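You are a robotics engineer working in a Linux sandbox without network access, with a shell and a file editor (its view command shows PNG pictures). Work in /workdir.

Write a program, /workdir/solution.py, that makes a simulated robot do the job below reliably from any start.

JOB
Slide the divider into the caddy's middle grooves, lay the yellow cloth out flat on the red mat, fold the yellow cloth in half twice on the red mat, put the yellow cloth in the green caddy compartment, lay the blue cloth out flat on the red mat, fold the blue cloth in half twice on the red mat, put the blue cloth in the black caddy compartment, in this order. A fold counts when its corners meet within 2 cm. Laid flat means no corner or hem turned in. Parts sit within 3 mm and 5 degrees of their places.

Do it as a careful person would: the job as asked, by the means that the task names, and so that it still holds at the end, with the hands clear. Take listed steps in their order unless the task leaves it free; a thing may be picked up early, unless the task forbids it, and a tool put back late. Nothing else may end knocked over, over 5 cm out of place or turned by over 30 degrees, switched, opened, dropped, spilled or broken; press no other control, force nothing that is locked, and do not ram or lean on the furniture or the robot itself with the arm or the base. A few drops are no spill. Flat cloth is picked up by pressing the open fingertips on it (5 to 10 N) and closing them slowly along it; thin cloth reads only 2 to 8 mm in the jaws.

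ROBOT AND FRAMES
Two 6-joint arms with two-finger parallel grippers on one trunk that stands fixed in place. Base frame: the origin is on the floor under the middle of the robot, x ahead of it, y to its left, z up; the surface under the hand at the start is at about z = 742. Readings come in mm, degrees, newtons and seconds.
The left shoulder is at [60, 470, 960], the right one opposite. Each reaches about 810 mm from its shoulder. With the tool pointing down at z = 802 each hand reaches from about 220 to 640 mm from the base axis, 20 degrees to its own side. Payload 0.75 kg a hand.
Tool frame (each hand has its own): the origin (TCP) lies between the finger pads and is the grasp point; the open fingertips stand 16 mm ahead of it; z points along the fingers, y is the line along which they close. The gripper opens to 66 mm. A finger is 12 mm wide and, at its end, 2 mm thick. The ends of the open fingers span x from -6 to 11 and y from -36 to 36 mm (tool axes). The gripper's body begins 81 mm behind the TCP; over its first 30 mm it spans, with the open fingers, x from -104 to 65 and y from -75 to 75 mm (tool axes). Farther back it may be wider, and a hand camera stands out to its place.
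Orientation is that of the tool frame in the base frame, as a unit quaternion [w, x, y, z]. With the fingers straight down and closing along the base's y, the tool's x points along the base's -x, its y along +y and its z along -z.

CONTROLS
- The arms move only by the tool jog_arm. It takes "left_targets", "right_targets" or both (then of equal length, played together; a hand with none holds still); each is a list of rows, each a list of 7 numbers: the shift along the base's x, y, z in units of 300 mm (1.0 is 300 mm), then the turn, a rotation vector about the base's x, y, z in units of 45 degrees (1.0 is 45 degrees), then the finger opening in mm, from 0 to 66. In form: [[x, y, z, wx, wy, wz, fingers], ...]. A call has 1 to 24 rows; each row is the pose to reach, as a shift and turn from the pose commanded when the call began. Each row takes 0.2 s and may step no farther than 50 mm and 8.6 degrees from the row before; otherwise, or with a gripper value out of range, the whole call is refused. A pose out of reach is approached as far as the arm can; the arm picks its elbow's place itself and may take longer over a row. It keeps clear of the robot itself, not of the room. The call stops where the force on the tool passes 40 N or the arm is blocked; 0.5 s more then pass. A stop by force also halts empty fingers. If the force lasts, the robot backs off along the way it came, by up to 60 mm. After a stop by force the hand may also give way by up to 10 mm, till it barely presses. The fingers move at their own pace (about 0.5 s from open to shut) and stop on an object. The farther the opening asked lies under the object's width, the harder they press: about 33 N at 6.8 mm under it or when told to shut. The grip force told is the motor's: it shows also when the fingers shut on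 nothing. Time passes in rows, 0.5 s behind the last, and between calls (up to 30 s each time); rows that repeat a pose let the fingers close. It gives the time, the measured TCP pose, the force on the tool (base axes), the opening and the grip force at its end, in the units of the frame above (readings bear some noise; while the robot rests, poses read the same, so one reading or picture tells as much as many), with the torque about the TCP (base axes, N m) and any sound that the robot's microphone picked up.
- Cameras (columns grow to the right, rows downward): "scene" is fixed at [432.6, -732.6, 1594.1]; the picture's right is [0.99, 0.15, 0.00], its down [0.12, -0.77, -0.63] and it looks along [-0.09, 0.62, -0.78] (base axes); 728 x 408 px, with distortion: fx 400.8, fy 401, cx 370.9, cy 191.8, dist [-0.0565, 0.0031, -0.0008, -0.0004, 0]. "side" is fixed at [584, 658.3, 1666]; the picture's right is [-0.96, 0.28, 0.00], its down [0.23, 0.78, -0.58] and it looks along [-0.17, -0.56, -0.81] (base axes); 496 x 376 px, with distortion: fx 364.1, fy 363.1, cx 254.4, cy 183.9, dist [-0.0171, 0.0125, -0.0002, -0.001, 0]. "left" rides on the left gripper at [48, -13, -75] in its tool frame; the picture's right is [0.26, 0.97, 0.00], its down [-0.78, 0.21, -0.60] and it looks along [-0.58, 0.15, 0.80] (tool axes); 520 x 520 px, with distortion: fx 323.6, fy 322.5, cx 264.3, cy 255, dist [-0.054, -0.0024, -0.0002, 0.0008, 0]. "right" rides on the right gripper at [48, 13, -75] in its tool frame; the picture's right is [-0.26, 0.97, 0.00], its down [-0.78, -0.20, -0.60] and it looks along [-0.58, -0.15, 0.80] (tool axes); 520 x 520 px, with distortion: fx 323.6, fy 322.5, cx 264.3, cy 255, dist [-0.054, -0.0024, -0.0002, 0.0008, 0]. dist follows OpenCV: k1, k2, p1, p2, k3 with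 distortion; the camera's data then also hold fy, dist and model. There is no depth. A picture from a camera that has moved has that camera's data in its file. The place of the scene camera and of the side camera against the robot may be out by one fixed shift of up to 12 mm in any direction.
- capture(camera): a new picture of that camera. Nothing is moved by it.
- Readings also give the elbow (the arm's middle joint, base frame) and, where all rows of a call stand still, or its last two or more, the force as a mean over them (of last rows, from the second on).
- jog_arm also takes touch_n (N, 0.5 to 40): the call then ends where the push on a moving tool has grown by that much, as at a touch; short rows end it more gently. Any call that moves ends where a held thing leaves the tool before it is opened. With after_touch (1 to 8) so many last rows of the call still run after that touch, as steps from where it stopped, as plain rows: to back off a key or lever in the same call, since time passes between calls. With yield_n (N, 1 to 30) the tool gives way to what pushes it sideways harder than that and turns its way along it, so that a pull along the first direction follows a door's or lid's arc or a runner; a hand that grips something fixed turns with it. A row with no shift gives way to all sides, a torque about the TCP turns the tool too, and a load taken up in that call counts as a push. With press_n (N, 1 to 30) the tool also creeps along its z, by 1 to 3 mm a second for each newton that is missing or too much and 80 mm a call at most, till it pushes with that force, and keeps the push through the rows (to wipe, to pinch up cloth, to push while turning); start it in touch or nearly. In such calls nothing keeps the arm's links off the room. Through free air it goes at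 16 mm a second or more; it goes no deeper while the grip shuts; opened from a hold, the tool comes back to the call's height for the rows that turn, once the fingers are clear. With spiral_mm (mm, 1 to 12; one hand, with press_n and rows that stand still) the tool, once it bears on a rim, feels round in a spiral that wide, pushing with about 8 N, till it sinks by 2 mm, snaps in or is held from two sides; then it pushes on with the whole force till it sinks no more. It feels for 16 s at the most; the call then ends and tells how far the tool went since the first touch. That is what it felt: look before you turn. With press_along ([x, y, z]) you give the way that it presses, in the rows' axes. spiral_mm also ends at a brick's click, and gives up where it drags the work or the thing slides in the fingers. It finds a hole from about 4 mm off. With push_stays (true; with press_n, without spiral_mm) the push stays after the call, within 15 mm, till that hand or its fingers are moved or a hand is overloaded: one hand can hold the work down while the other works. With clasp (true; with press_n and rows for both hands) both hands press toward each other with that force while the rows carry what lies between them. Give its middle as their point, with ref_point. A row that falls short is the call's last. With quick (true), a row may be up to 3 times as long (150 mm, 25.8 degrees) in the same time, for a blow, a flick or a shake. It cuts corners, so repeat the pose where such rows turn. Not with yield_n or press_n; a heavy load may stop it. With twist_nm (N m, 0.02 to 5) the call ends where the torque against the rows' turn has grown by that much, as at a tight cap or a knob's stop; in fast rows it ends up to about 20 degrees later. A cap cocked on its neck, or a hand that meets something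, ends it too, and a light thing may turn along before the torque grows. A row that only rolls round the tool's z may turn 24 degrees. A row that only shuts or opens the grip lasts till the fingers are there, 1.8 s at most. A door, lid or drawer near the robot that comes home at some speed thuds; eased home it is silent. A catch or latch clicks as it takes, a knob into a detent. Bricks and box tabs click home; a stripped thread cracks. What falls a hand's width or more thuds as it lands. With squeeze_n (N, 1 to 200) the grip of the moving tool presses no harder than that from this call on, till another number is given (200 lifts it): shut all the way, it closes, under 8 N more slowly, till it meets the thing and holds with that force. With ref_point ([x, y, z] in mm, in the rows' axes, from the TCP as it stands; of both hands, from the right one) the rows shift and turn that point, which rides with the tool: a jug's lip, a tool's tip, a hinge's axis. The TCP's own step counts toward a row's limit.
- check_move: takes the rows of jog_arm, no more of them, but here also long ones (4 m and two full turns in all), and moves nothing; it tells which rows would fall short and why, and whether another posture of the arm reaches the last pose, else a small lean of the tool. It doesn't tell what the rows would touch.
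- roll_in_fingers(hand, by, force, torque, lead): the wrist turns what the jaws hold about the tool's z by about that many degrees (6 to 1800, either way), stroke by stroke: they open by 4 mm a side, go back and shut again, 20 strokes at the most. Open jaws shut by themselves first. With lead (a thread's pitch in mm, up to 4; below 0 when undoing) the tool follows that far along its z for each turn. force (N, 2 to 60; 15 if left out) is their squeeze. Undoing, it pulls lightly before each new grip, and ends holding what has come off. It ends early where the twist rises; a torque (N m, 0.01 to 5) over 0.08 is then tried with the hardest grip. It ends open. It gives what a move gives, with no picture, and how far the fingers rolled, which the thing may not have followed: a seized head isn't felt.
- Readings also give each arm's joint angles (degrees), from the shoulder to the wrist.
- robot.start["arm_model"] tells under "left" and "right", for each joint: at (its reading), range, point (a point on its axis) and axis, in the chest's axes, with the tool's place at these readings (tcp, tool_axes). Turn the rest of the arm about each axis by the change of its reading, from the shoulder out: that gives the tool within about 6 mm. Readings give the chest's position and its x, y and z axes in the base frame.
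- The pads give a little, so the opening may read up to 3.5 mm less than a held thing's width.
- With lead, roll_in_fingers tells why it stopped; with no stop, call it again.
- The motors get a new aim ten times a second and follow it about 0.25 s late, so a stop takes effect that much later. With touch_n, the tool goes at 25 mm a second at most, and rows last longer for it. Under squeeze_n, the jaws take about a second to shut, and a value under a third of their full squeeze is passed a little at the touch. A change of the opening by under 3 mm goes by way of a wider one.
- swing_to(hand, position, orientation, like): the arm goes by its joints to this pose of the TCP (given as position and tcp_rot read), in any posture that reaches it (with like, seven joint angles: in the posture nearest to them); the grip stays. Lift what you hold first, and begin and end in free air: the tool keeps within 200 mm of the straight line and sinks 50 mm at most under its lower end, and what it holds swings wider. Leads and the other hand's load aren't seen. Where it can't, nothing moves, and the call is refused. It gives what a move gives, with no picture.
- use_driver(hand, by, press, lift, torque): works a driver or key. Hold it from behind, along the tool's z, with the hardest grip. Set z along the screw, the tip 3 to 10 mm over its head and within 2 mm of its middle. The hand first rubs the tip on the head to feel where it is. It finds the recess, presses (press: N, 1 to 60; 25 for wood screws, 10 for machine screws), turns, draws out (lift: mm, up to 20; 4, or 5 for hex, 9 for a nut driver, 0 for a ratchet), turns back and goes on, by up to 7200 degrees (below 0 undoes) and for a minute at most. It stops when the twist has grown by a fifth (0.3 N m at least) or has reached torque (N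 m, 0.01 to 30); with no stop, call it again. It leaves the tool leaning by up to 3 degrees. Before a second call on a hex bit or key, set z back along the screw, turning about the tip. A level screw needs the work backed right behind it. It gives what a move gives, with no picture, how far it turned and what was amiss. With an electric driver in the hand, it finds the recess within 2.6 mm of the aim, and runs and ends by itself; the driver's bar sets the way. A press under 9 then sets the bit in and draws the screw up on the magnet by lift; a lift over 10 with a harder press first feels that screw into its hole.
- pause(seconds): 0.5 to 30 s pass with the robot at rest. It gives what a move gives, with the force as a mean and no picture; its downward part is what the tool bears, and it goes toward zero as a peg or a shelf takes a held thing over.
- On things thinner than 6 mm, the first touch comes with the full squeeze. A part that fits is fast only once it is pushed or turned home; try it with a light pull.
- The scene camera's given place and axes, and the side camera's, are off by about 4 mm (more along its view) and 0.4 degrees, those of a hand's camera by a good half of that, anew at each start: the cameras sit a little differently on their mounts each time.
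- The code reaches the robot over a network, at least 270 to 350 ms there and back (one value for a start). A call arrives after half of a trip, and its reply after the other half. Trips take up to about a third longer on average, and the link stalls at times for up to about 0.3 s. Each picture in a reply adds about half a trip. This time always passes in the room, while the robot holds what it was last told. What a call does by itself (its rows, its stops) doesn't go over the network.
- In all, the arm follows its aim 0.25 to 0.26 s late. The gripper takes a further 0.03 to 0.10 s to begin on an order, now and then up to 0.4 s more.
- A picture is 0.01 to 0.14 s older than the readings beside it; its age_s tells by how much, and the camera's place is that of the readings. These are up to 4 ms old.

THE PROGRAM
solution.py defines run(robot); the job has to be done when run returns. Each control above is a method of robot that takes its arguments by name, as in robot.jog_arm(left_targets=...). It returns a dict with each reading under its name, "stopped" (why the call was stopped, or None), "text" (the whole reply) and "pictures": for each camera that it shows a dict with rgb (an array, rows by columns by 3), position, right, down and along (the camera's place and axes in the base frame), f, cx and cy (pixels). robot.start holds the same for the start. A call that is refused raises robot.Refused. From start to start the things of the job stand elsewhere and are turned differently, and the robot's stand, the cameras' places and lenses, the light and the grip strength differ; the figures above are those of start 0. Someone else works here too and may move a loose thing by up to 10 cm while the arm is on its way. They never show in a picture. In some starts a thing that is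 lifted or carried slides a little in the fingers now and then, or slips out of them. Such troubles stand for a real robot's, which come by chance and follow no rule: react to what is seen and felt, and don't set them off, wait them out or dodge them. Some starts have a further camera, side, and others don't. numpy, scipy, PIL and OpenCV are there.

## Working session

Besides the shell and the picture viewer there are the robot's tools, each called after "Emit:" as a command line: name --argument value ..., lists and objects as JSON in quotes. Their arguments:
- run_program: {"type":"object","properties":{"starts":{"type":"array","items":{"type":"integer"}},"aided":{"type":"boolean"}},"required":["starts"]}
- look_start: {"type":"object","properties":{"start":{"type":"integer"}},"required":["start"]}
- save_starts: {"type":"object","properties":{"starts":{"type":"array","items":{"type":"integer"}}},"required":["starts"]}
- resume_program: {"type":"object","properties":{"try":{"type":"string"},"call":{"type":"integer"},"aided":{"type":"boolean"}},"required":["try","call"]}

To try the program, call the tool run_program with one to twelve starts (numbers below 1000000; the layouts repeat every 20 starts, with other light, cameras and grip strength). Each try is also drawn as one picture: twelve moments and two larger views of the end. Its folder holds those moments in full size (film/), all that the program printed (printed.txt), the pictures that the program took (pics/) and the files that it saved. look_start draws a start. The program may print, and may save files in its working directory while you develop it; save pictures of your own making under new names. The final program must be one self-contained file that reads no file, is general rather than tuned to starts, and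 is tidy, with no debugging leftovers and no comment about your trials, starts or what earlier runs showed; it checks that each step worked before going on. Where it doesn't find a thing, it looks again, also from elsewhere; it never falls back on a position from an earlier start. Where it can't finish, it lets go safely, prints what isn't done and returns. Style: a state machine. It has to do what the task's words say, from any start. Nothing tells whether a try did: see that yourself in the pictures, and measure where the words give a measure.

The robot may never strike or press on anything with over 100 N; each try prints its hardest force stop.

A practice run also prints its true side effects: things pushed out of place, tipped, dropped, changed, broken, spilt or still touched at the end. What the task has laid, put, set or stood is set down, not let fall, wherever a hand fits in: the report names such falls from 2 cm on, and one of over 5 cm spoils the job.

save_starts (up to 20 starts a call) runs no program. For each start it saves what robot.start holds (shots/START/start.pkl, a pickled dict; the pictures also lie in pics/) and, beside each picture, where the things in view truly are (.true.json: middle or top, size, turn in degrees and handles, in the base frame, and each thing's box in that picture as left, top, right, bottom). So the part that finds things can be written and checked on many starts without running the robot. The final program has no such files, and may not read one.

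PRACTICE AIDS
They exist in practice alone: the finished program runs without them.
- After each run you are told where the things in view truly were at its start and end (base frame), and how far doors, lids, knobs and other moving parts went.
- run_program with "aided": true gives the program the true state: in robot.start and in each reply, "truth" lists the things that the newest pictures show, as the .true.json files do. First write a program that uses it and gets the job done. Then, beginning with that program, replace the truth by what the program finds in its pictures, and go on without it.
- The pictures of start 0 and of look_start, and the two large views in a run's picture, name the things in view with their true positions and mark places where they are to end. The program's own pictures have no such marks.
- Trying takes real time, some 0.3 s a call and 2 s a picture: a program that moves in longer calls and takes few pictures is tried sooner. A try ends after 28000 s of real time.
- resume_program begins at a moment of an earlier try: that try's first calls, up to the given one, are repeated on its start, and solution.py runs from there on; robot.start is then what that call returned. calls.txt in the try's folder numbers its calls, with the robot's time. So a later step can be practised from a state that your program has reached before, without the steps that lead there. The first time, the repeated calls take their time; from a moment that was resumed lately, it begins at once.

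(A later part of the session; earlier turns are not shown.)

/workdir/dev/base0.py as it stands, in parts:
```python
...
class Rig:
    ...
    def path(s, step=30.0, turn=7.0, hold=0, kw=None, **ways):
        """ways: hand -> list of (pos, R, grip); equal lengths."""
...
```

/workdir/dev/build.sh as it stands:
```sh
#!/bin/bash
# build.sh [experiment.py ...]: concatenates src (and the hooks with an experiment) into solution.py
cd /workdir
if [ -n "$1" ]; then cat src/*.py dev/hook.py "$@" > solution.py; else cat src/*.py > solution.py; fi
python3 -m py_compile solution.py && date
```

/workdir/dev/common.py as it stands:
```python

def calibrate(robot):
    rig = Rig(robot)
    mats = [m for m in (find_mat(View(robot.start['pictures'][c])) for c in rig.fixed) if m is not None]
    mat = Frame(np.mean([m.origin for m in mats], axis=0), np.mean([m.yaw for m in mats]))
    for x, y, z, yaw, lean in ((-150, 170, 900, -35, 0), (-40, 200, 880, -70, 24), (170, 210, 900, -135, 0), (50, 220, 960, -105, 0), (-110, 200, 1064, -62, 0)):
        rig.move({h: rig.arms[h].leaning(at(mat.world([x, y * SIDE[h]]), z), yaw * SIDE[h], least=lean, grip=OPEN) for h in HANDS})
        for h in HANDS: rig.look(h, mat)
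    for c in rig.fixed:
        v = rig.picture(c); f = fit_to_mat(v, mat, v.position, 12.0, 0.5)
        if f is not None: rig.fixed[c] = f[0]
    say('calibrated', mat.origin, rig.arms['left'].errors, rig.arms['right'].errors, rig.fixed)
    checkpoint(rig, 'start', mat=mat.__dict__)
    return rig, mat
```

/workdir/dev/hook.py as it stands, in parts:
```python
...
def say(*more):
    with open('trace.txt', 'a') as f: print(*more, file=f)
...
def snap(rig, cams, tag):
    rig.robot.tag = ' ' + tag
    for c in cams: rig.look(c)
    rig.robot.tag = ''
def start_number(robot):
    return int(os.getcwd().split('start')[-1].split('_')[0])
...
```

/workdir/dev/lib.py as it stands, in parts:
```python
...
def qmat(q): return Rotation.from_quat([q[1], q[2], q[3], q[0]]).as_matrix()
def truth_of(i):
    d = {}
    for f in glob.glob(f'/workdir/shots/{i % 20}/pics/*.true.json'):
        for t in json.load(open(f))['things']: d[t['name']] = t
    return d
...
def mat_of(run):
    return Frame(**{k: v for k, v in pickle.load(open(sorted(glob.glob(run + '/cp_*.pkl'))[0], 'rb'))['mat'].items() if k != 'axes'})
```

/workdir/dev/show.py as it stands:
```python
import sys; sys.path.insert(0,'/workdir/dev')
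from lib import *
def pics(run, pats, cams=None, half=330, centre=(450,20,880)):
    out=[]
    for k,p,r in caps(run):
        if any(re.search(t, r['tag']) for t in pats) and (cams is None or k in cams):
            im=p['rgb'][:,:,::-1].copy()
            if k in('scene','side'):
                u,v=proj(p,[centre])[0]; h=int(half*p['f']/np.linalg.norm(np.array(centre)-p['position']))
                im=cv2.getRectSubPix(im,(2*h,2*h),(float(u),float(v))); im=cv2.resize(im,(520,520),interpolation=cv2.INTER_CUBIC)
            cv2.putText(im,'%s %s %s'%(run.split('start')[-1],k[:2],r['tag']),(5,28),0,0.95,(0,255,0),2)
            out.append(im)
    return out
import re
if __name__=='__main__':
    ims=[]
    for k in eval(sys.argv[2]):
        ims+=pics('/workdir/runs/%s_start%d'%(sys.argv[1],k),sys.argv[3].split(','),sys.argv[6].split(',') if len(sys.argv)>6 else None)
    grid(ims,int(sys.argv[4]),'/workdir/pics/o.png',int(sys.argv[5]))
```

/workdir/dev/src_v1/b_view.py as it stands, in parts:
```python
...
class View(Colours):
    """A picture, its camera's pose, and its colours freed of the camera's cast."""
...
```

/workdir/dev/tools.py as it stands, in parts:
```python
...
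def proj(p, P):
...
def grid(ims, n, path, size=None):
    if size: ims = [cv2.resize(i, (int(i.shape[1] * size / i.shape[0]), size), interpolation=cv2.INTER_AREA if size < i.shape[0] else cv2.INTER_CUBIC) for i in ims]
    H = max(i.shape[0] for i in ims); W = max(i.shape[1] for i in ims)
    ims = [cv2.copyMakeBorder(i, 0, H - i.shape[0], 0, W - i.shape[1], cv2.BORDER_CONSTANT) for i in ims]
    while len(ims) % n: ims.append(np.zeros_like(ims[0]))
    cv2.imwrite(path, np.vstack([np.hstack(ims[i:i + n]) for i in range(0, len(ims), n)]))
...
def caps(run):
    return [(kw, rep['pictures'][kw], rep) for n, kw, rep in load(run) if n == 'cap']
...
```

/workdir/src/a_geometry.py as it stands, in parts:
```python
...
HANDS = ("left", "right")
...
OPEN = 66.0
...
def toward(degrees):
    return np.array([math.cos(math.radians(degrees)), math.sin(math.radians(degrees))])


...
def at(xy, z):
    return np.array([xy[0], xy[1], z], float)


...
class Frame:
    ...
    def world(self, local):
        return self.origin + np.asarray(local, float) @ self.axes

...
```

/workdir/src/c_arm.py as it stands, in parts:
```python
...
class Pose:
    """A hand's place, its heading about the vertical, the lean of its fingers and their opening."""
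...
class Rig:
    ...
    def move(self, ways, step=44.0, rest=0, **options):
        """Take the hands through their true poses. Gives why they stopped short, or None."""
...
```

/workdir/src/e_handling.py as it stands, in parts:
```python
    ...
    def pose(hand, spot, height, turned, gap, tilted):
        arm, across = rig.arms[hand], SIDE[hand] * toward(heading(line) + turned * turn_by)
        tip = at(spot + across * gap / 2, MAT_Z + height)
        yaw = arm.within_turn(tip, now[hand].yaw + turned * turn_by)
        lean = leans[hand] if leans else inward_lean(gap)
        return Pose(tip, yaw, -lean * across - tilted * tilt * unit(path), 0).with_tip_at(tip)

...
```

View /workdir/pics/o.png

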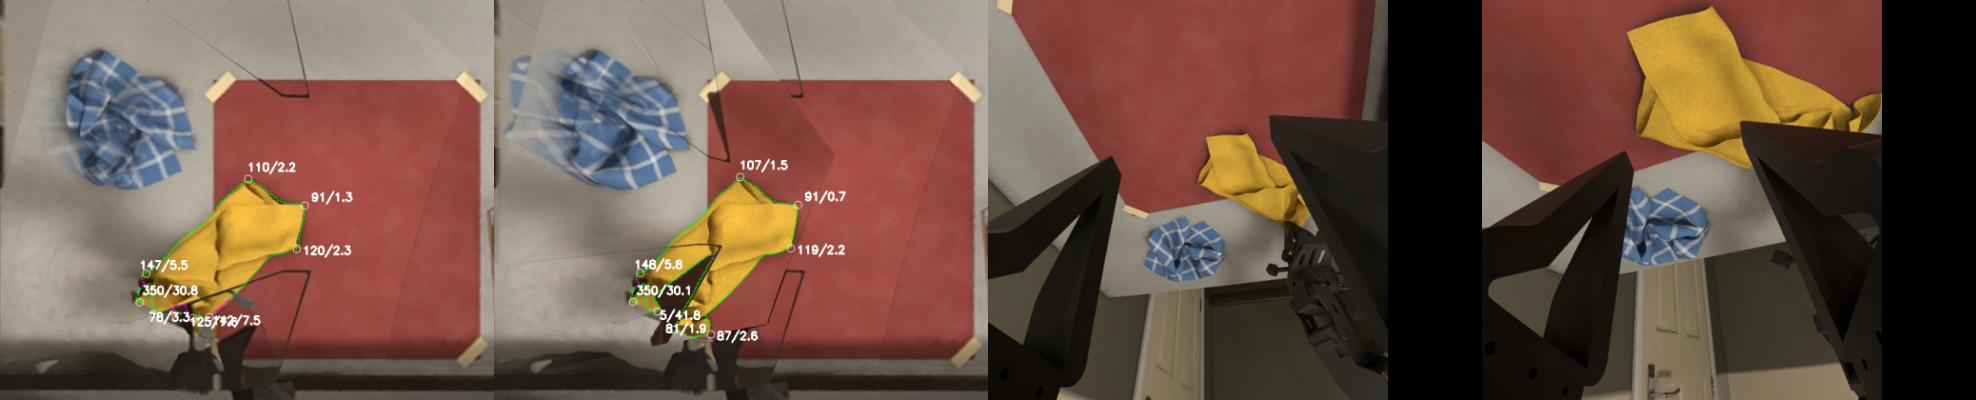

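```bash
cd /workdir/dev; cat > fm.py <<'E'
from lib import *
def finger_mask(view, pos, R, opening):
    mask=np.zeros((view.height,view.width),np.uint8)
    for sign in (1,-1):
        for part in ([(x,y,z) for z,xs,ys in ((17,(-7,9),(-1.5,4)),(-50,(-20,24),(-1.5,30))) for x in xs for y in ys],
                     [(x,y,z) for z,xs,ys in ((-32,(-15,21),(8,60)),(-62,(-20,26),(0,60))) for x in xs for y in ys]):
            P=(np.array(part,float)+[0,opening/2,0])*[1,sign,1]
            local=(pos+P@R.T-view.position)@view.axes.T
            px=local[:,:2]/np.maximum(local[:,2:],3)*view.focal+view.centre
            cv2.fillConvexPoly(mask,cv2.convexHull(np.clip(px,-3000,3000).astype(np.int32)),1)
    return mask
ims=[]
for k,sel in ((2,'take_tail1 take|inspect1|take_any1'),(11,'fold_twice.*shut|fold_once|check_stowed')):
    for c,p,r in caps('/workdir/runs/013_start%d'%k):
        if c in HANDS and re.search(sel,r['tag']):
            raw=dict(p,**p['raw']); v=View(raw); rd=r['reading']
            m=finger_mask(v,np.array(rd[c+'_position']),qmat(rd[c+'_tcp_rot']),rd[c+'_opening'])
            im=np.clip(p['rgb'][:,:,::-1].astype(float)*1.5,0,255).astype(np.uint8).copy()
            cv2.drawContours(im,cv2.findContours(m,cv2.RETR_LIST,cv2.CHAIN_APPROX_NONE)[0],-1,(0,255,0),2); ims.append(im)
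grid(ims[:10],5,'/workdir/pics/o.png',330)
E
python3 fm.py
```

```text
(no output)
```

View /workdir/pics/o.png

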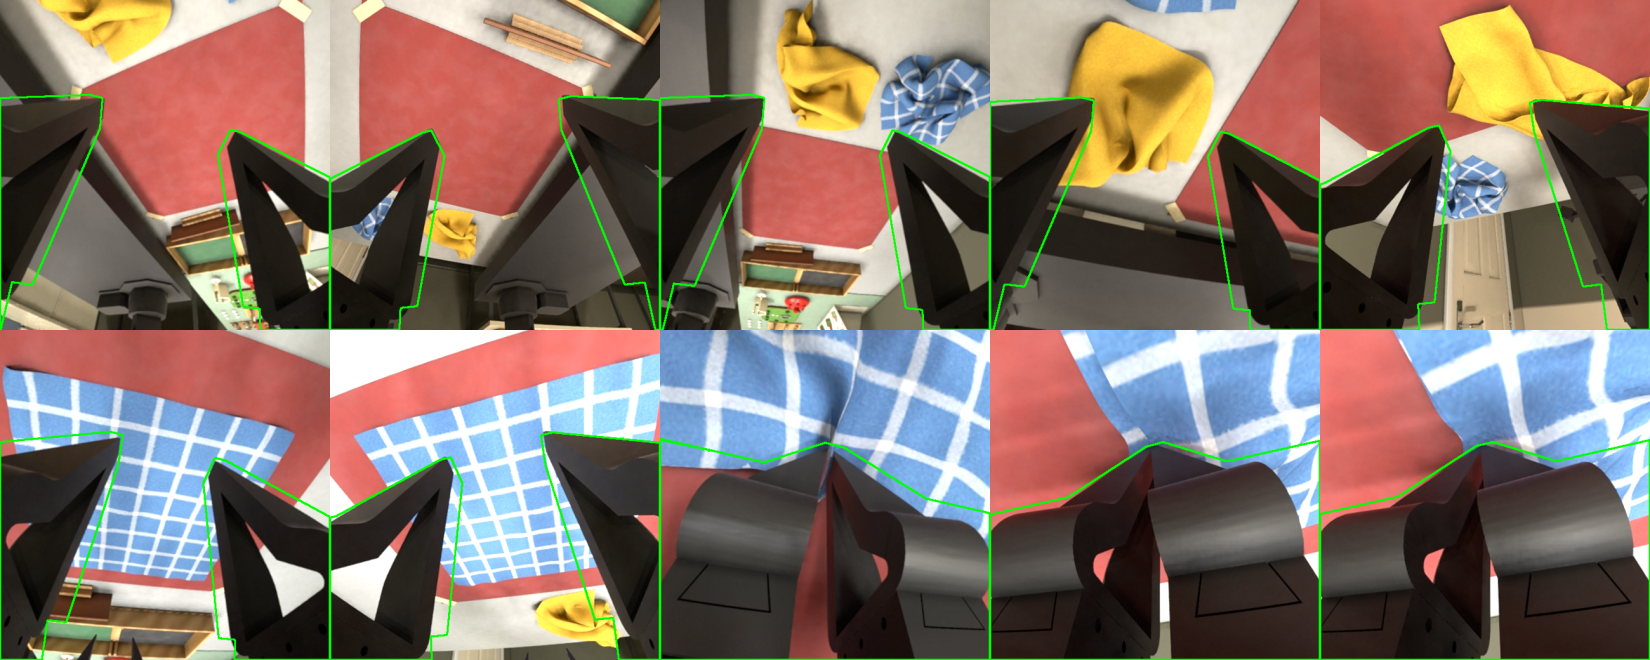

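```bash
cd /workdir/dev
cat e1.py e2.py | head -60; python3 - <<'E'
from lib import *
best=[]
for run in sorted(glob.glob('/workdir/runs/0*_start*')):
    if not os.path.exists(run+'/log.pkl'): continue
    if int(run.split('/')[-1][:3]) not in (1,2,3,13): continue
    i=int(run.split('start')[-1].split('_')[0]); T=truth_of(i); c=[t for n,t in T.items() if n=='caddy' or n.endswith('caddy')]
    if not c: print(T.keys()); break
    m=np.array(c[0].get('middle') or c[0].get('top'))
    for j,(k,p,r) in enumerate(caps(run)):
        if k in HANDS:
            for s in (1,-1):
                P=np.array([m[0],m[1]+s*98,778]); uv=proj(p,[P])[0]; d=np.linalg.norm(P-p['position'])
                if np.isfinite(uv).all() and (uv>20).all() and (uv<500).all(): best.append((round(d),run.split('/')[-1],j,uv.round().tolist()))
print(sorted(best)[:12]); print(json.dumps(T)[:2500])
E
```

```text
def run(robot):
    g = Rig(robot)
    print([a for a in dir(robot) if not a.startswith('_')])
    g.show('start')
    rep = g.move('right', [455, -355, 950], tool(0)); g.show('a'); print(rep['text']); print(list(rep), list(rep['pictures']))
    rep = g.cap('right'); print(rep['text']); print(list(rep))
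    for p, R in [([455, -355, 860], tool(90)), ([455, -355, 860], tool(-90)), ([340, -355, 950], tool(0, -20)), ([400, -50, 950], tool(45, -20)), ([400, -50, 850], tool(45, 20))]:
        rep = g.move('right', p, R); g.show(str(p))
        print('  rot err', np.degrees(Rot.from_matrix(g.rot('right') @ R.T).as_rotvec()).round(1), rep['right_joint angles'])
        g.cap('right')
    g.move('right', [300, -400, 1000], tool(0))
    for p, R in [([420, 100, 1000], tool(-45, -20)), ([400, 100, 1000], tool(-45, 0)), ([369, 370, 900], tool(0, -20)), ([500, 370, 900], tool(0, -10))]:
        rep = g.move('left', p, R); g.show(str(p))
        print('  rot err', np.degrees(Rot.from_matrix(g.rot('left') @ R.T).as_rotvec()).round(1), rep['left_joint angles'])
        g.cap('left')
    g.cap('scene'); g.cap('side')
    g.save()

def corners(rep, name):
    for t in rep.get('truth', []) if isinstance(rep.get('truth'), list) else rep['truth']['things']:
        if t['name'] == name: return t['corners'], t['top_z']

def run(robot):
    g = Rig(robot)
    R = tool(0)
    g.path(left=[([362, 275, 850], R, 40)], right=[([350, -300, 950], tool(60), 66)])
    g.move('left', [362, 275, 790], R, step=20); g.show('hover')
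    g.cap('left')
    g.move('left', [362, 275, 745], R, step=5, touch_n=5); g.show('touch'); print(g.last['text'])
    g.cap('left')
    g.move('left', None, None, hold=4, press_n=6); g.show('press')
    g.note('jog', robot.jog_arm(left_targets=[[0,0,0,0,0,0,x] for x in np.linspace(36, 0, 10)], press_n=6)); g.grip['left'] = 0; g.show('close'); print(g.last['text'])
    g.cap('left')
    g.move('left', [362, 275, 850], R, step=15); g.show('up')
    g.cap('left'); print(corners(g.cap('side'), 'yellow cloth'))
    g.move('left', [362, 275, 1150], tool(0, 30), step=25); g.show('up')
    g.move('left', [430, 100, 1200], tool(-45, 60), step=25); g.show('up')
    g.cap('left'); print(corners(g.cap('side'), 'yellow cloth')); g.cap('scene')
    g.move('right', [350, -250, 950], tool(60, 50)); g.show('look')
    g.cap('right')
    g.save()Traceback (most recent call last):
  File "<stdin>", line 12, in <module>
IndexError: too many indices for array: array is 0-dimensional, but 1 were indexed
```

```bash
cd /workdir/dev; python3 - <<'E'
from lib import *
T=truth_of(0)
for n,t in T.items():
    if any(s in n for s in ('caddy','divider','rest','groove','compart')): print({k:v for k,v in t.items() if k!='box'})
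run=sorted(glob.glob('/workdir/runs/001*'))[0]; print(run)
cs=caps(run); ims=[cv2.resize(p['rgb'][:,:,::-1],(780,780),interpolation=cv2.INTER_CUBIC) for k,p,r in cs[1:3]]
grid(ims,2,'/workdir/pics/o.png')
E
```

```text
{'name': 'divider', 'centre': [337.0, -197.0, 770.0], 'size': [199.0, 6.0, 50.0], 'yaw': 7.0, 'tilt': 0, 'foot_top_z': [745.0, 795.0]}
{'name': 'green caddy compartment', 'top': [347.0, -355.0, 747.0], 'size': [196.0, 192.0], 'yaw': -90.0}
{'name': 'black caddy compartment', 'top': [563.0, -355.0, 747.0], 'size': [196.0, 192.0], 'yaw': -90.0}
{'name': 'slotted rest', 'centre': [337.0, -197.0, 749.0], 'size': [120.0, 40.0, 18.0], 'yaw': 7.0, 'tilt': 0, 'foot_top_z': [740.0, 758.0]}
{'name': 'wooden caddy', 'centre': [455.0, -355.0, 761.0], 'size': [214.0, 424.0, 42.0], 'yaw': -90.0, 'tilt': 0, 'foot_top_z': [740.0, 782.0]}Traceback (most recent call last):
  File "<stdin>", line 5, in <module>
IndexError: list index out of range
```

View /workdir/pics/o.png

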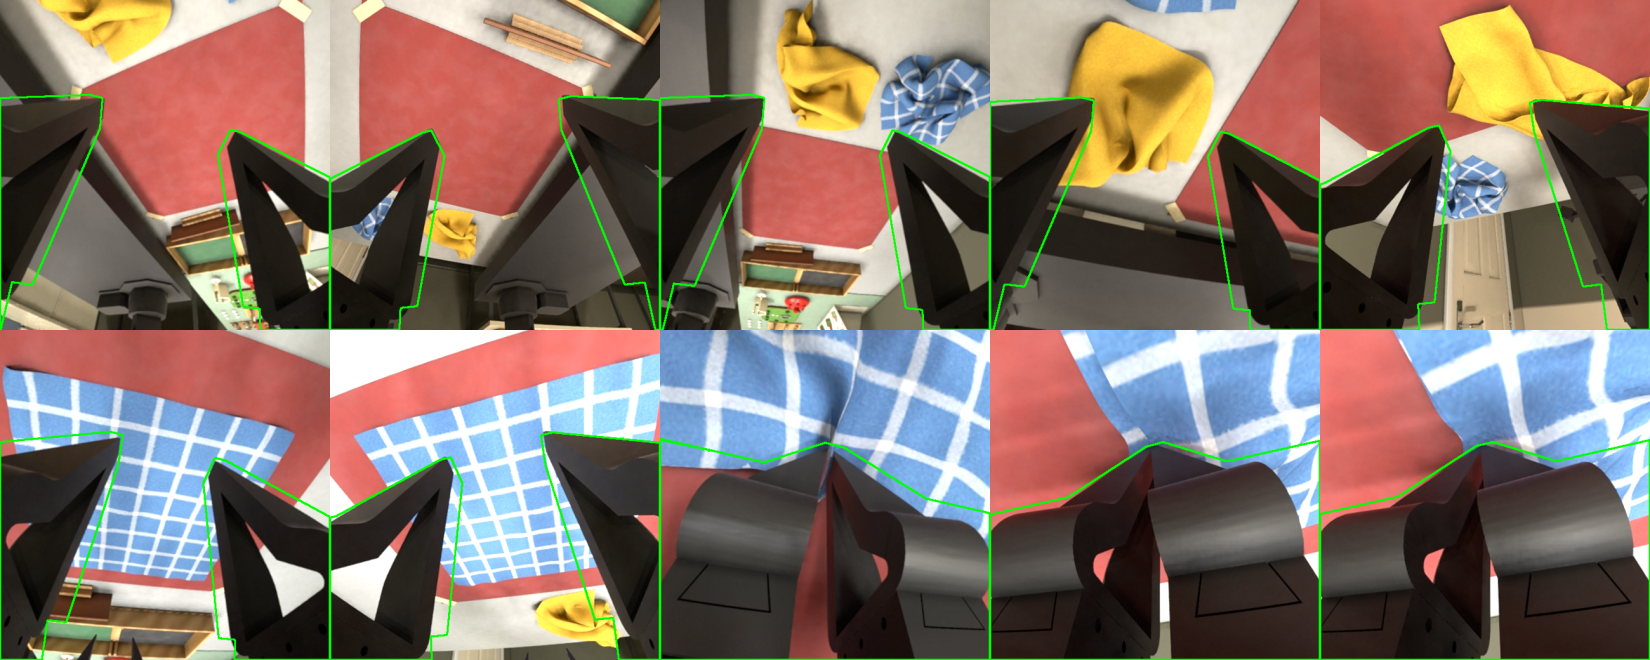

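```bash
cd /workdir; cat > dev/e12.py <<'E'
def experiment(robot):
    rig, mat = calibrate(robot)
    a = rig.arms['right']
    def go(x, y, z, yaw, lean=0, tag=''):
        rig.move({'right': Pose(at(mat.world([x, y]), z), yaw, lean * toward(yaw), OPEN)}); snap(rig, ['right'], tag); say(tag, rig.pose('right').position)
    go(-60, -310, 1080, 0, -18, 'over0')
    go(-60, -250, 930, 0, -12, 'div0')
    go(5, -420, 1060, 90, -15, 'over90')
    go(5, -465, 960, 90, -5, 'mid90')
    if start_number(robot) < 3:
        go(5, -325, 830, 90, 0, 'groove')
        go(-15, -340, 830, 60, 0, 'groove')
    go(-50, -270, 1000, 90, -15, 'div90')
    go(5, -345, 960, -90, -5, 'mid-90')
    snap(rig, list(rig.fixed), 'fixed')
E
dev/build.sh dev/common.py dev/e12.py; cd dev; python3 fake.py 0 1
```

```text
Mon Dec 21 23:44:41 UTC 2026
0 mid-90 [ 459.3 -306.9  960. ]
1 mid-90 [ 398.8 -334.3  959.9]
```

Emit:
run_program --starts '[0,1,2,12,14,15,16,17]' --aided true

```text
start 0: the program ran to its end; ended at 49 s after 36 calls; force stops 0; side effects: none; picture: runs/014_start0/film.png
truly, at the start (base frame, mm): divider middle [337.0, -197.0, 770.0], turned 7.0 degrees; yellow cloth middle [369.0, 370.0, 761.0]; red mat top [450.0, 50.0, 742.0], turned -90.0 degrees; green caddy compartment top [347.0, -355.0, 747.0], turned -90.0 degrees; blue cloth middle [588.0, 385.0, 757.0]; black caddy compartment top [563.0, -355.0, 747.0], turned -90.0 degrees; slotted rest middle [337.0, -197.0, 749.0], turned 7.0 degrees; wooden caddy middle [455.0, -355.0, 761.0], turned -90.0 degrees
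truly, at the end (base frame, mm): divider middle [337.0, -197.0, 770.0], turned 7.0 degrees; yellow cloth middle [369.0, 370.0, 761.0]; red mat top [450.0, 50.0, 742.0], turned -90.0 degrees; green caddy compartment top [347.0, -355.0, 747.0], turned -90.0 degrees; blue cloth middle [588.0, 385.0, 757.0]; black caddy compartment top [563.0, -355.0, 747.0], turned -90.0 degrees; wooden caddy middle [455.0, -355.0, 761.0], turned -90.0 degrees; slotted rest middle [337.0, -197.0, 749.0], turned 7.0 degrees; battery tea light middle [320.0, -610.0, 758.0], turned -90.0 degrees; toadstool roof middle [490.0, -665.0, 768.0], turned -90.0 degrees

start 1: the program ran to its end; ended at 44 s after 36 calls; force stops 0; side effects: none; picture: runs/014_start1/film.png
truly, at the start (base frame, mm): divider middle [334.0, -242.0, 770.0], turned 2.0 degrees; yellow cloth middle [319.0, 320.0, 761.0]; red mat top [400.0, 0.0, 742.0], turned -90.0 degrees; green caddy compartment top [297.0, -405.0, 747.0], turned -90.0 degrees; blue cloth middle [538.0, 335.0, 757.0]; black caddy compartment top [513.0, -405.0, 747.0], turned -90.0 degrees; slotted rest middle [334.0, -242.0, 749.0], turned 2.0 degrees
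truly, at the end (base frame, mm): divider middle [334.0, -242.0, 770.0], turned 2.0 degrees; yellow cloth middle [319.0, 320.0, 761.0]; red mat top [400.0, 0.0, 742.0], turned -90.0 degrees; green caddy compartment top [297.0, -405.0, 747.0], turned -90.0 degrees; blue cloth middle [538.0, 335.0, 757.0]; black caddy compartment top [513.0, -405.0, 747.0], turned -90.0 degrees; wooden caddy middle [405.0, -405.0, 761.0], turned -90.0 degrees; slotted rest middle [334.0, -242.0, 749.0], turned 2.0 degrees; battery tea light middle [270.0, -660.0, 758.0], turned -90.0 degrees; toadstool roof middle [440.0, -715.0, 768.0], turned -90.0 degrees

start 2: the program ran to its end; ended at 46 s after 36 calls; force stops 0; side effects: none; picture: runs/014_start2/film.png
truly, at the start (base frame, mm): divider middle [328.0, -244.0, 770.0], turned 5.0 degrees; yellow cloth middle [319.0, 320.0, 761.0]; red mat top [400.0, 0.0, 742.0], turned -90.0 degrees; green caddy compartment top [297.0, -405.0, 747.0], turned -90.0 degrees; blue cloth middle [538.0, 335.0, 757.0]; black caddy compartment top [513.0, -405.0, 747.0], turned -90.0 degrees; slotted rest middle [328.0, -244.0, 749.0], turned 5.0 degrees; wooden caddy middle [405.0, -405.0, 761.0], turned -90.0 degrees
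truly, at the end (base frame, mm): divider middle [328.0, -244.0, 770.0], turned 5.0 degrees; yellow cloth middle [319.0, 320.0, 761.0]; red mat top [400.0, 0.0, 742.0], turned -90.0 degrees; green caddy compartment top [297.0, -405.0, 747.0], turned -90.0 degrees; blue cloth middle [538.0, 335.0, 757.0]; black caddy compartment top [513.0, -405.0, 747.0], turned -90.0 degrees; wooden caddy middle [405.0, -405.0, 761.0], turned -90.0 degrees; slotted rest middle [328.0, -244.0, 749.0], turned 5.0 degrees; battery tea light middle [270.0, -660.0, 758.0], turned -90.0 degrees; toadstool roof middle [440.0, -715.0, 768.0], turned -90.0 degrees

start 12: the program ran to its end; ended at 41 s after 32 calls; force stops 0; side effects: none; picture: runs/014_start12/film.png
truly, at the start (base frame, mm): divider middle [296.0, -251.0, 770.0], turned 8.0 degrees; yellow cloth middle [319.0, 320.0, 761.0]; red mat top [400.0, 0.0, 742.0], turned -90.0 degrees; green caddy compartment top [297.0, -405.0, 747.0], turned -90.0 degrees; blue cloth middle [538.0, 335.0, 757.0]; black caddy compartment top [513.0, -405.0, 747.0], turned -90.0 degrees; slotted rest middle [296.0, -251.0, 749.0], turned 8.0 degrees; wooden caddy middle [405.0, -405.0, 761.0], turned -90.0 degrees
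truly, at the end (base frame, mm): divider middle [296.0, -251.0, 770.0], turned 8.0 degrees; yellow cloth middle [319.0, 320.0, 761.0]; red mat top [400.0, 0.0, 742.0], turned -90.0 degrees; green caddy compartment top [297.0, -405.0, 747.0], turned -90.0 degrees; blue cloth middle [538.0, 335.0, 757.0]; black caddy compartment top [513.0, -405.0, 747.0], turned -90.0 degrees; wooden caddy middle [405.0, -405.0, 761.0], turned -90.0 degrees; slotted rest middle [296.0, -251.0, 749.0], turned 8.0 degrees; battery tea light middle [270.0, -660.0, 758.0], turned -90.0 degrees; toadstool roof middle [440.0, -715.0, 768.0], turned -90.0 degrees

start 14: the program ran to its end; ended at 44 s after 32 calls; force stops 0; side effects: none; picture: runs/014_start14/film.png
truly, at the start (base frame, mm): divider middle [423.0, -242.0, 770.0], turned -3.0 degrees; yellow cloth middle [319.0, 320.0, 761.0]; red mat top [400.0, 0.0, 742.0], turned -90.0 degrees; green caddy compartment top [297.0, -405.0, 747.0], turned -90.0 degrees; blue cloth middle [538.0, 335.0, 757.0]; black caddy compartment top [513.0, -405.0, 747.0], turned -90.0 degrees; slotted rest middle [423.0, -242.0, 749.0], turned -3.0 degrees; wooden caddy middle [405.0, -405.0, 761.0], turned -90.0 degrees
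truly, at the end (base frame, mm): divider middle [423.0, -242.0, 770.0], turned -3.0 degrees; yellow cloth middle [319.0, 320.0, 761.0]; red mat top [400.0, 0.0, 742.0], turned -90.0 degrees; green caddy compartment top [297.0, -405.0, 747.0], turned -90.0 degrees; blue cloth middle [538.0, 335.0, 757.0]; black caddy compartment top [513.0, -405.0, 747.0], turned -90.0 degrees; wooden caddy middle [405.0, -405.0, 761.0], turned -90.0 degrees; slotted rest middle [423.0, -242.0, 749.0], turned -3.0 degrees; battery tea light middle [270.0, -660.0, 758.0], turned -90.0 degrees; toadstool roof middle [440.0, -715.0, 768.0], turned -90.0 degrees

start 15: the program ran to its end; ended at 41 s after 32 calls; force stops 0; side effects: none; picture: runs/014_start15/film.png
truly, at the start (base frame, mm): divider middle [369.0, -237.0, 770.0], turned 0.0 degrees; yellow cloth middle [319.0, 320.0, 761.0]; red mat top [400.0, 0.0, 742.0], turned -90.0 degrees; green caddy compartment top [297.0, -405.0, 747.0], turned -90.0 degrees; blue cloth middle [538.0, 335.0, 757.0]; black caddy compartment top [513.0, -405.0, 747.0], turned -90.0 degrees; slotted rest middle [369.0, -237.0, 749.0], turned 0.0 degrees
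truly, at the end (base frame, mm): divider middle [369.0, -237.0, 770.0], turned 0.0 degrees; yellow cloth middle [319.0, 320.0, 761.0]; red mat top [400.0, 0.0, 742.0], turned -90.0 degrees; green caddy compartment top [297.0, -405.0, 747.0], turned -90.0 degrees; blue cloth middle [538.0, 335.0, 757.0]; black caddy compartment top [513.0, -405.0, 747.0], turned -90.0 degrees; wooden caddy middle [405.0, -405.0, 761.0], turned -90.0 degrees; slotted rest middle [369.0, -237.0, 749.0], turned 0.0 degrees; battery tea light middle [270.0, -660.0, 758.0], turned -90.0 degrees; toadstool roof middle [440.0, -715.0, 768.0], turned -90.0 degrees

start 16: the program ran to its end; ended at 41 s after 32 calls; force stops 0; side effects: none; picture: runs/014_start16/film.png
truly, at the start (base frame, mm): divider middle [321.0, -254.0, 770.0], turned 9.0 degrees; yellow cloth middle [319.0, 320.0, 761.0]; red mat top [400.0, 0.0, 742.0], turned -90.0 degrees; green caddy compartment top [297.0, -405.0, 747.0], turned -90.0 degrees; blue cloth middle [538.0, 335.0, 757.0]; black caddy compartment top [513.0, -405.0, 747.0], turned -90.0 degrees; slotted rest middle [321.0, -254.0, 749.0], turned 9.0 degrees
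truly, at the end (base frame, mm): divider middle [321.0, -254.0, 770.0], turned 9.0 degrees; yellow cloth middle [319.0, 320.0, 761.0]; red mat top [400.0, 0.0, 742.0], turned -90.0 degrees; green caddy compartment top [297.0, -405.0, 747.0], turned -90.0 degrees; blue cloth middle [538.0, 335.0, 757.0]; black caddy compartment top [513.0, -405.0, 747.0], turned -90.0 degrees; wooden caddy middle [405.0, -405.0, 761.0], turned -90.0 degrees; slotted rest middle [321.0, -254.0, 749.0], turned 9.0 degrees; battery tea light middle [270.0, -660.0, 758.0], turned -90.0 degrees; toadstool roof middle [440.0, -715.0, 768.0], turned -90.0 degrees

start 17: the program ran to its end; ended at 42 s after 32 calls; force stops 0; side effects: none; picture: runs/014_start17/film.png
truly, at the start (base frame, mm): divider middle [344.0, -245.0, 770.0], turned -1.0 degrees; yellow cloth middle [319.0, 320.0, 761.0]; red mat top [400.0, 0.0, 742.0], turned -90.0 degrees; green caddy compartment top [297.0, -405.0, 747.0], turned -90.0 degrees; blue cloth middle [538.0, 335.0, 757.0]; black caddy compartment top [513.0, -405.0, 747.0], turned -90.0 degrees; slotted rest middle [344.0, -245.0, 749.0], turned -1.0 degrees; wooden caddy middle [405.0, -405.0, 761.0], turned -90.0 degrees
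truly, at the end (base frame, mm): divider middle [344.0, -245.0, 770.0], turned -1.0 degrees; yellow cloth middle [319.0, 320.0, 761.0]; red mat top [400.0, 0.0, 742.0], turned -90.0 degrees; green caddy compartment top [297.0, -405.0, 747.0], turned -90.0 degrees; blue cloth middle [538.0, 335.0, 757.0]; black caddy compartment top [513.0, -405.0, 747.0], turned -90.0 degrees; wooden caddy middle [405.0, -405.0, 761.0], turned -90.0 degrees; slotted rest middle [344.0, -245.0, 749.0], turned -1.0 degrees; battery tea light middle [270.0, -660.0, 758.0], turned -90.0 degrees; toadstool roof middle [440.0, -715.0, 768.0], turned -90.0 degrees
```

```bash
cd /workdir/dev; python3 show.py 014 "[0]" "over,div,mid,groove" 4 480 right
```

```text
(no output)
```

View /workdir/pics/o.png

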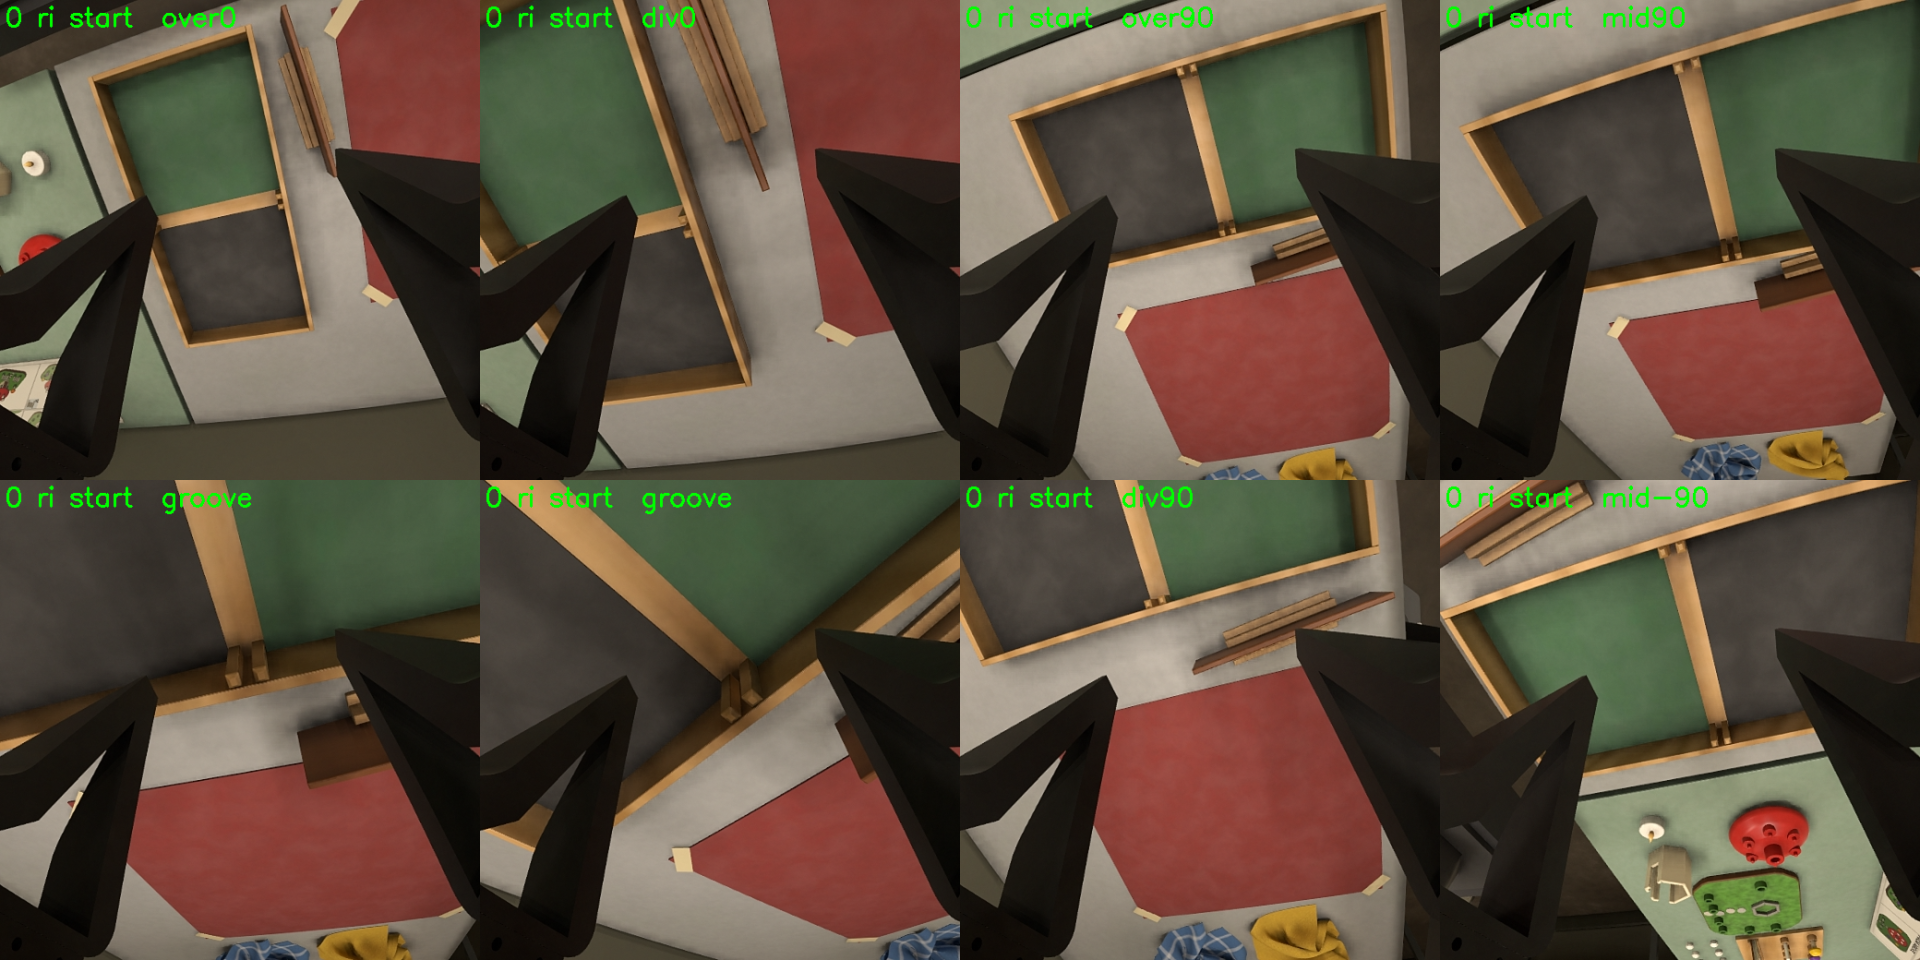

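```bash
cd /workdir/dev; python3 - <<'E'
from lib import *
ims=[]
for k in (0,1,2):
    run='/workdir/runs/014_start%d'%k; mat=mat_of(run); T=truth_of(k); c=np.array(T['wooden caddy']['centre']); print(mat.origin,T['red mat']['top'])
    for kk,p,r in caps(run):
        if 'groove' in r['tag']:
            uv=proj(p,[[c[0],c[1]+95,770]])[0]
            im=cv2.getRectSubPix(p['rgb'][:,:,::-1].copy(),(100,100),tuple(map(float,uv))); im=cv2.resize(np.clip(im*1.4,0,255).astype(np.uint8),(600,600),interpolation=cv2.INTER_CUBIC); ims.append(im)
grid(ims,3,'/workdir/pics/o.png')
E
```

```text
[453.18  38.07] [450.0, 50.0, 742.0]Traceback (most recent call last):
  File "<stdin>", line 4, in <module>
KeyError: 'wooden caddy'
```

View /workdir/pics/o.png

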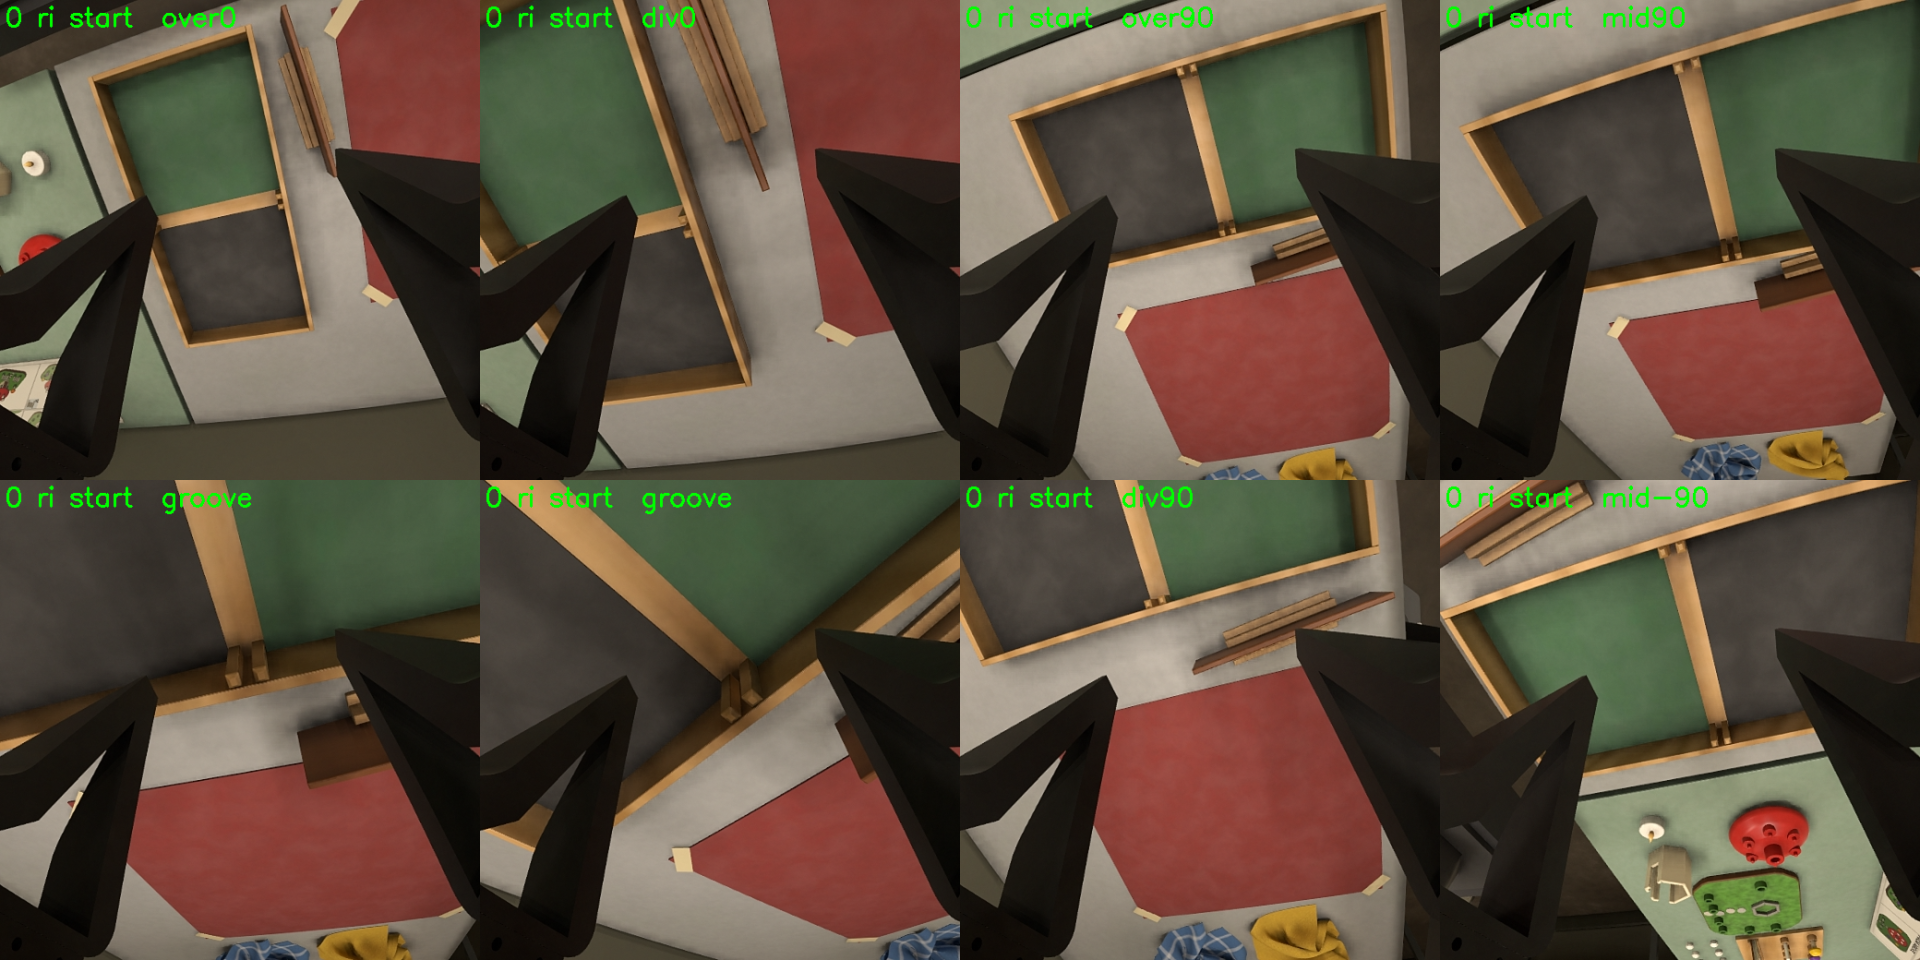

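```bash
cd /workdir/dev; rm -f ../pics/o.png; python3 - <<'E'
from lib import *
ims=[]
for k in (0,1,2):
    run='/workdir/runs/014_start%d'%k; mat=mat_of(run); c=mat.world([5,-405])
    for kk,p,r in caps(run):
        if 'groove' in r['tag']:
            uv=proj(p,[[c[0],c[1]+95,768]])[0]; print(k,(p['position']-[c[0],c[1]+100,782]).round())
            im=cv2.getRectSubPix(p['rgb'][:,:,::-1].copy(),(90,90),tuple(map(float,uv))); im=cv2.resize(np.clip(im*1.4,0,255).astype(np.uint8),(450,450),interpolation=cv2.INTER_CUBIC); ims.append(im)
grid(ims,3,'/workdir/pics/o.png')
E
```

```text
0 [-19. -76. 131.]
0 [-54. -68. 119.]
1 [-21. -74. 131.]
1 [-54. -70. 117.]
2 [-20. -71. 128.]
2 [-54. -66. 123.]
```

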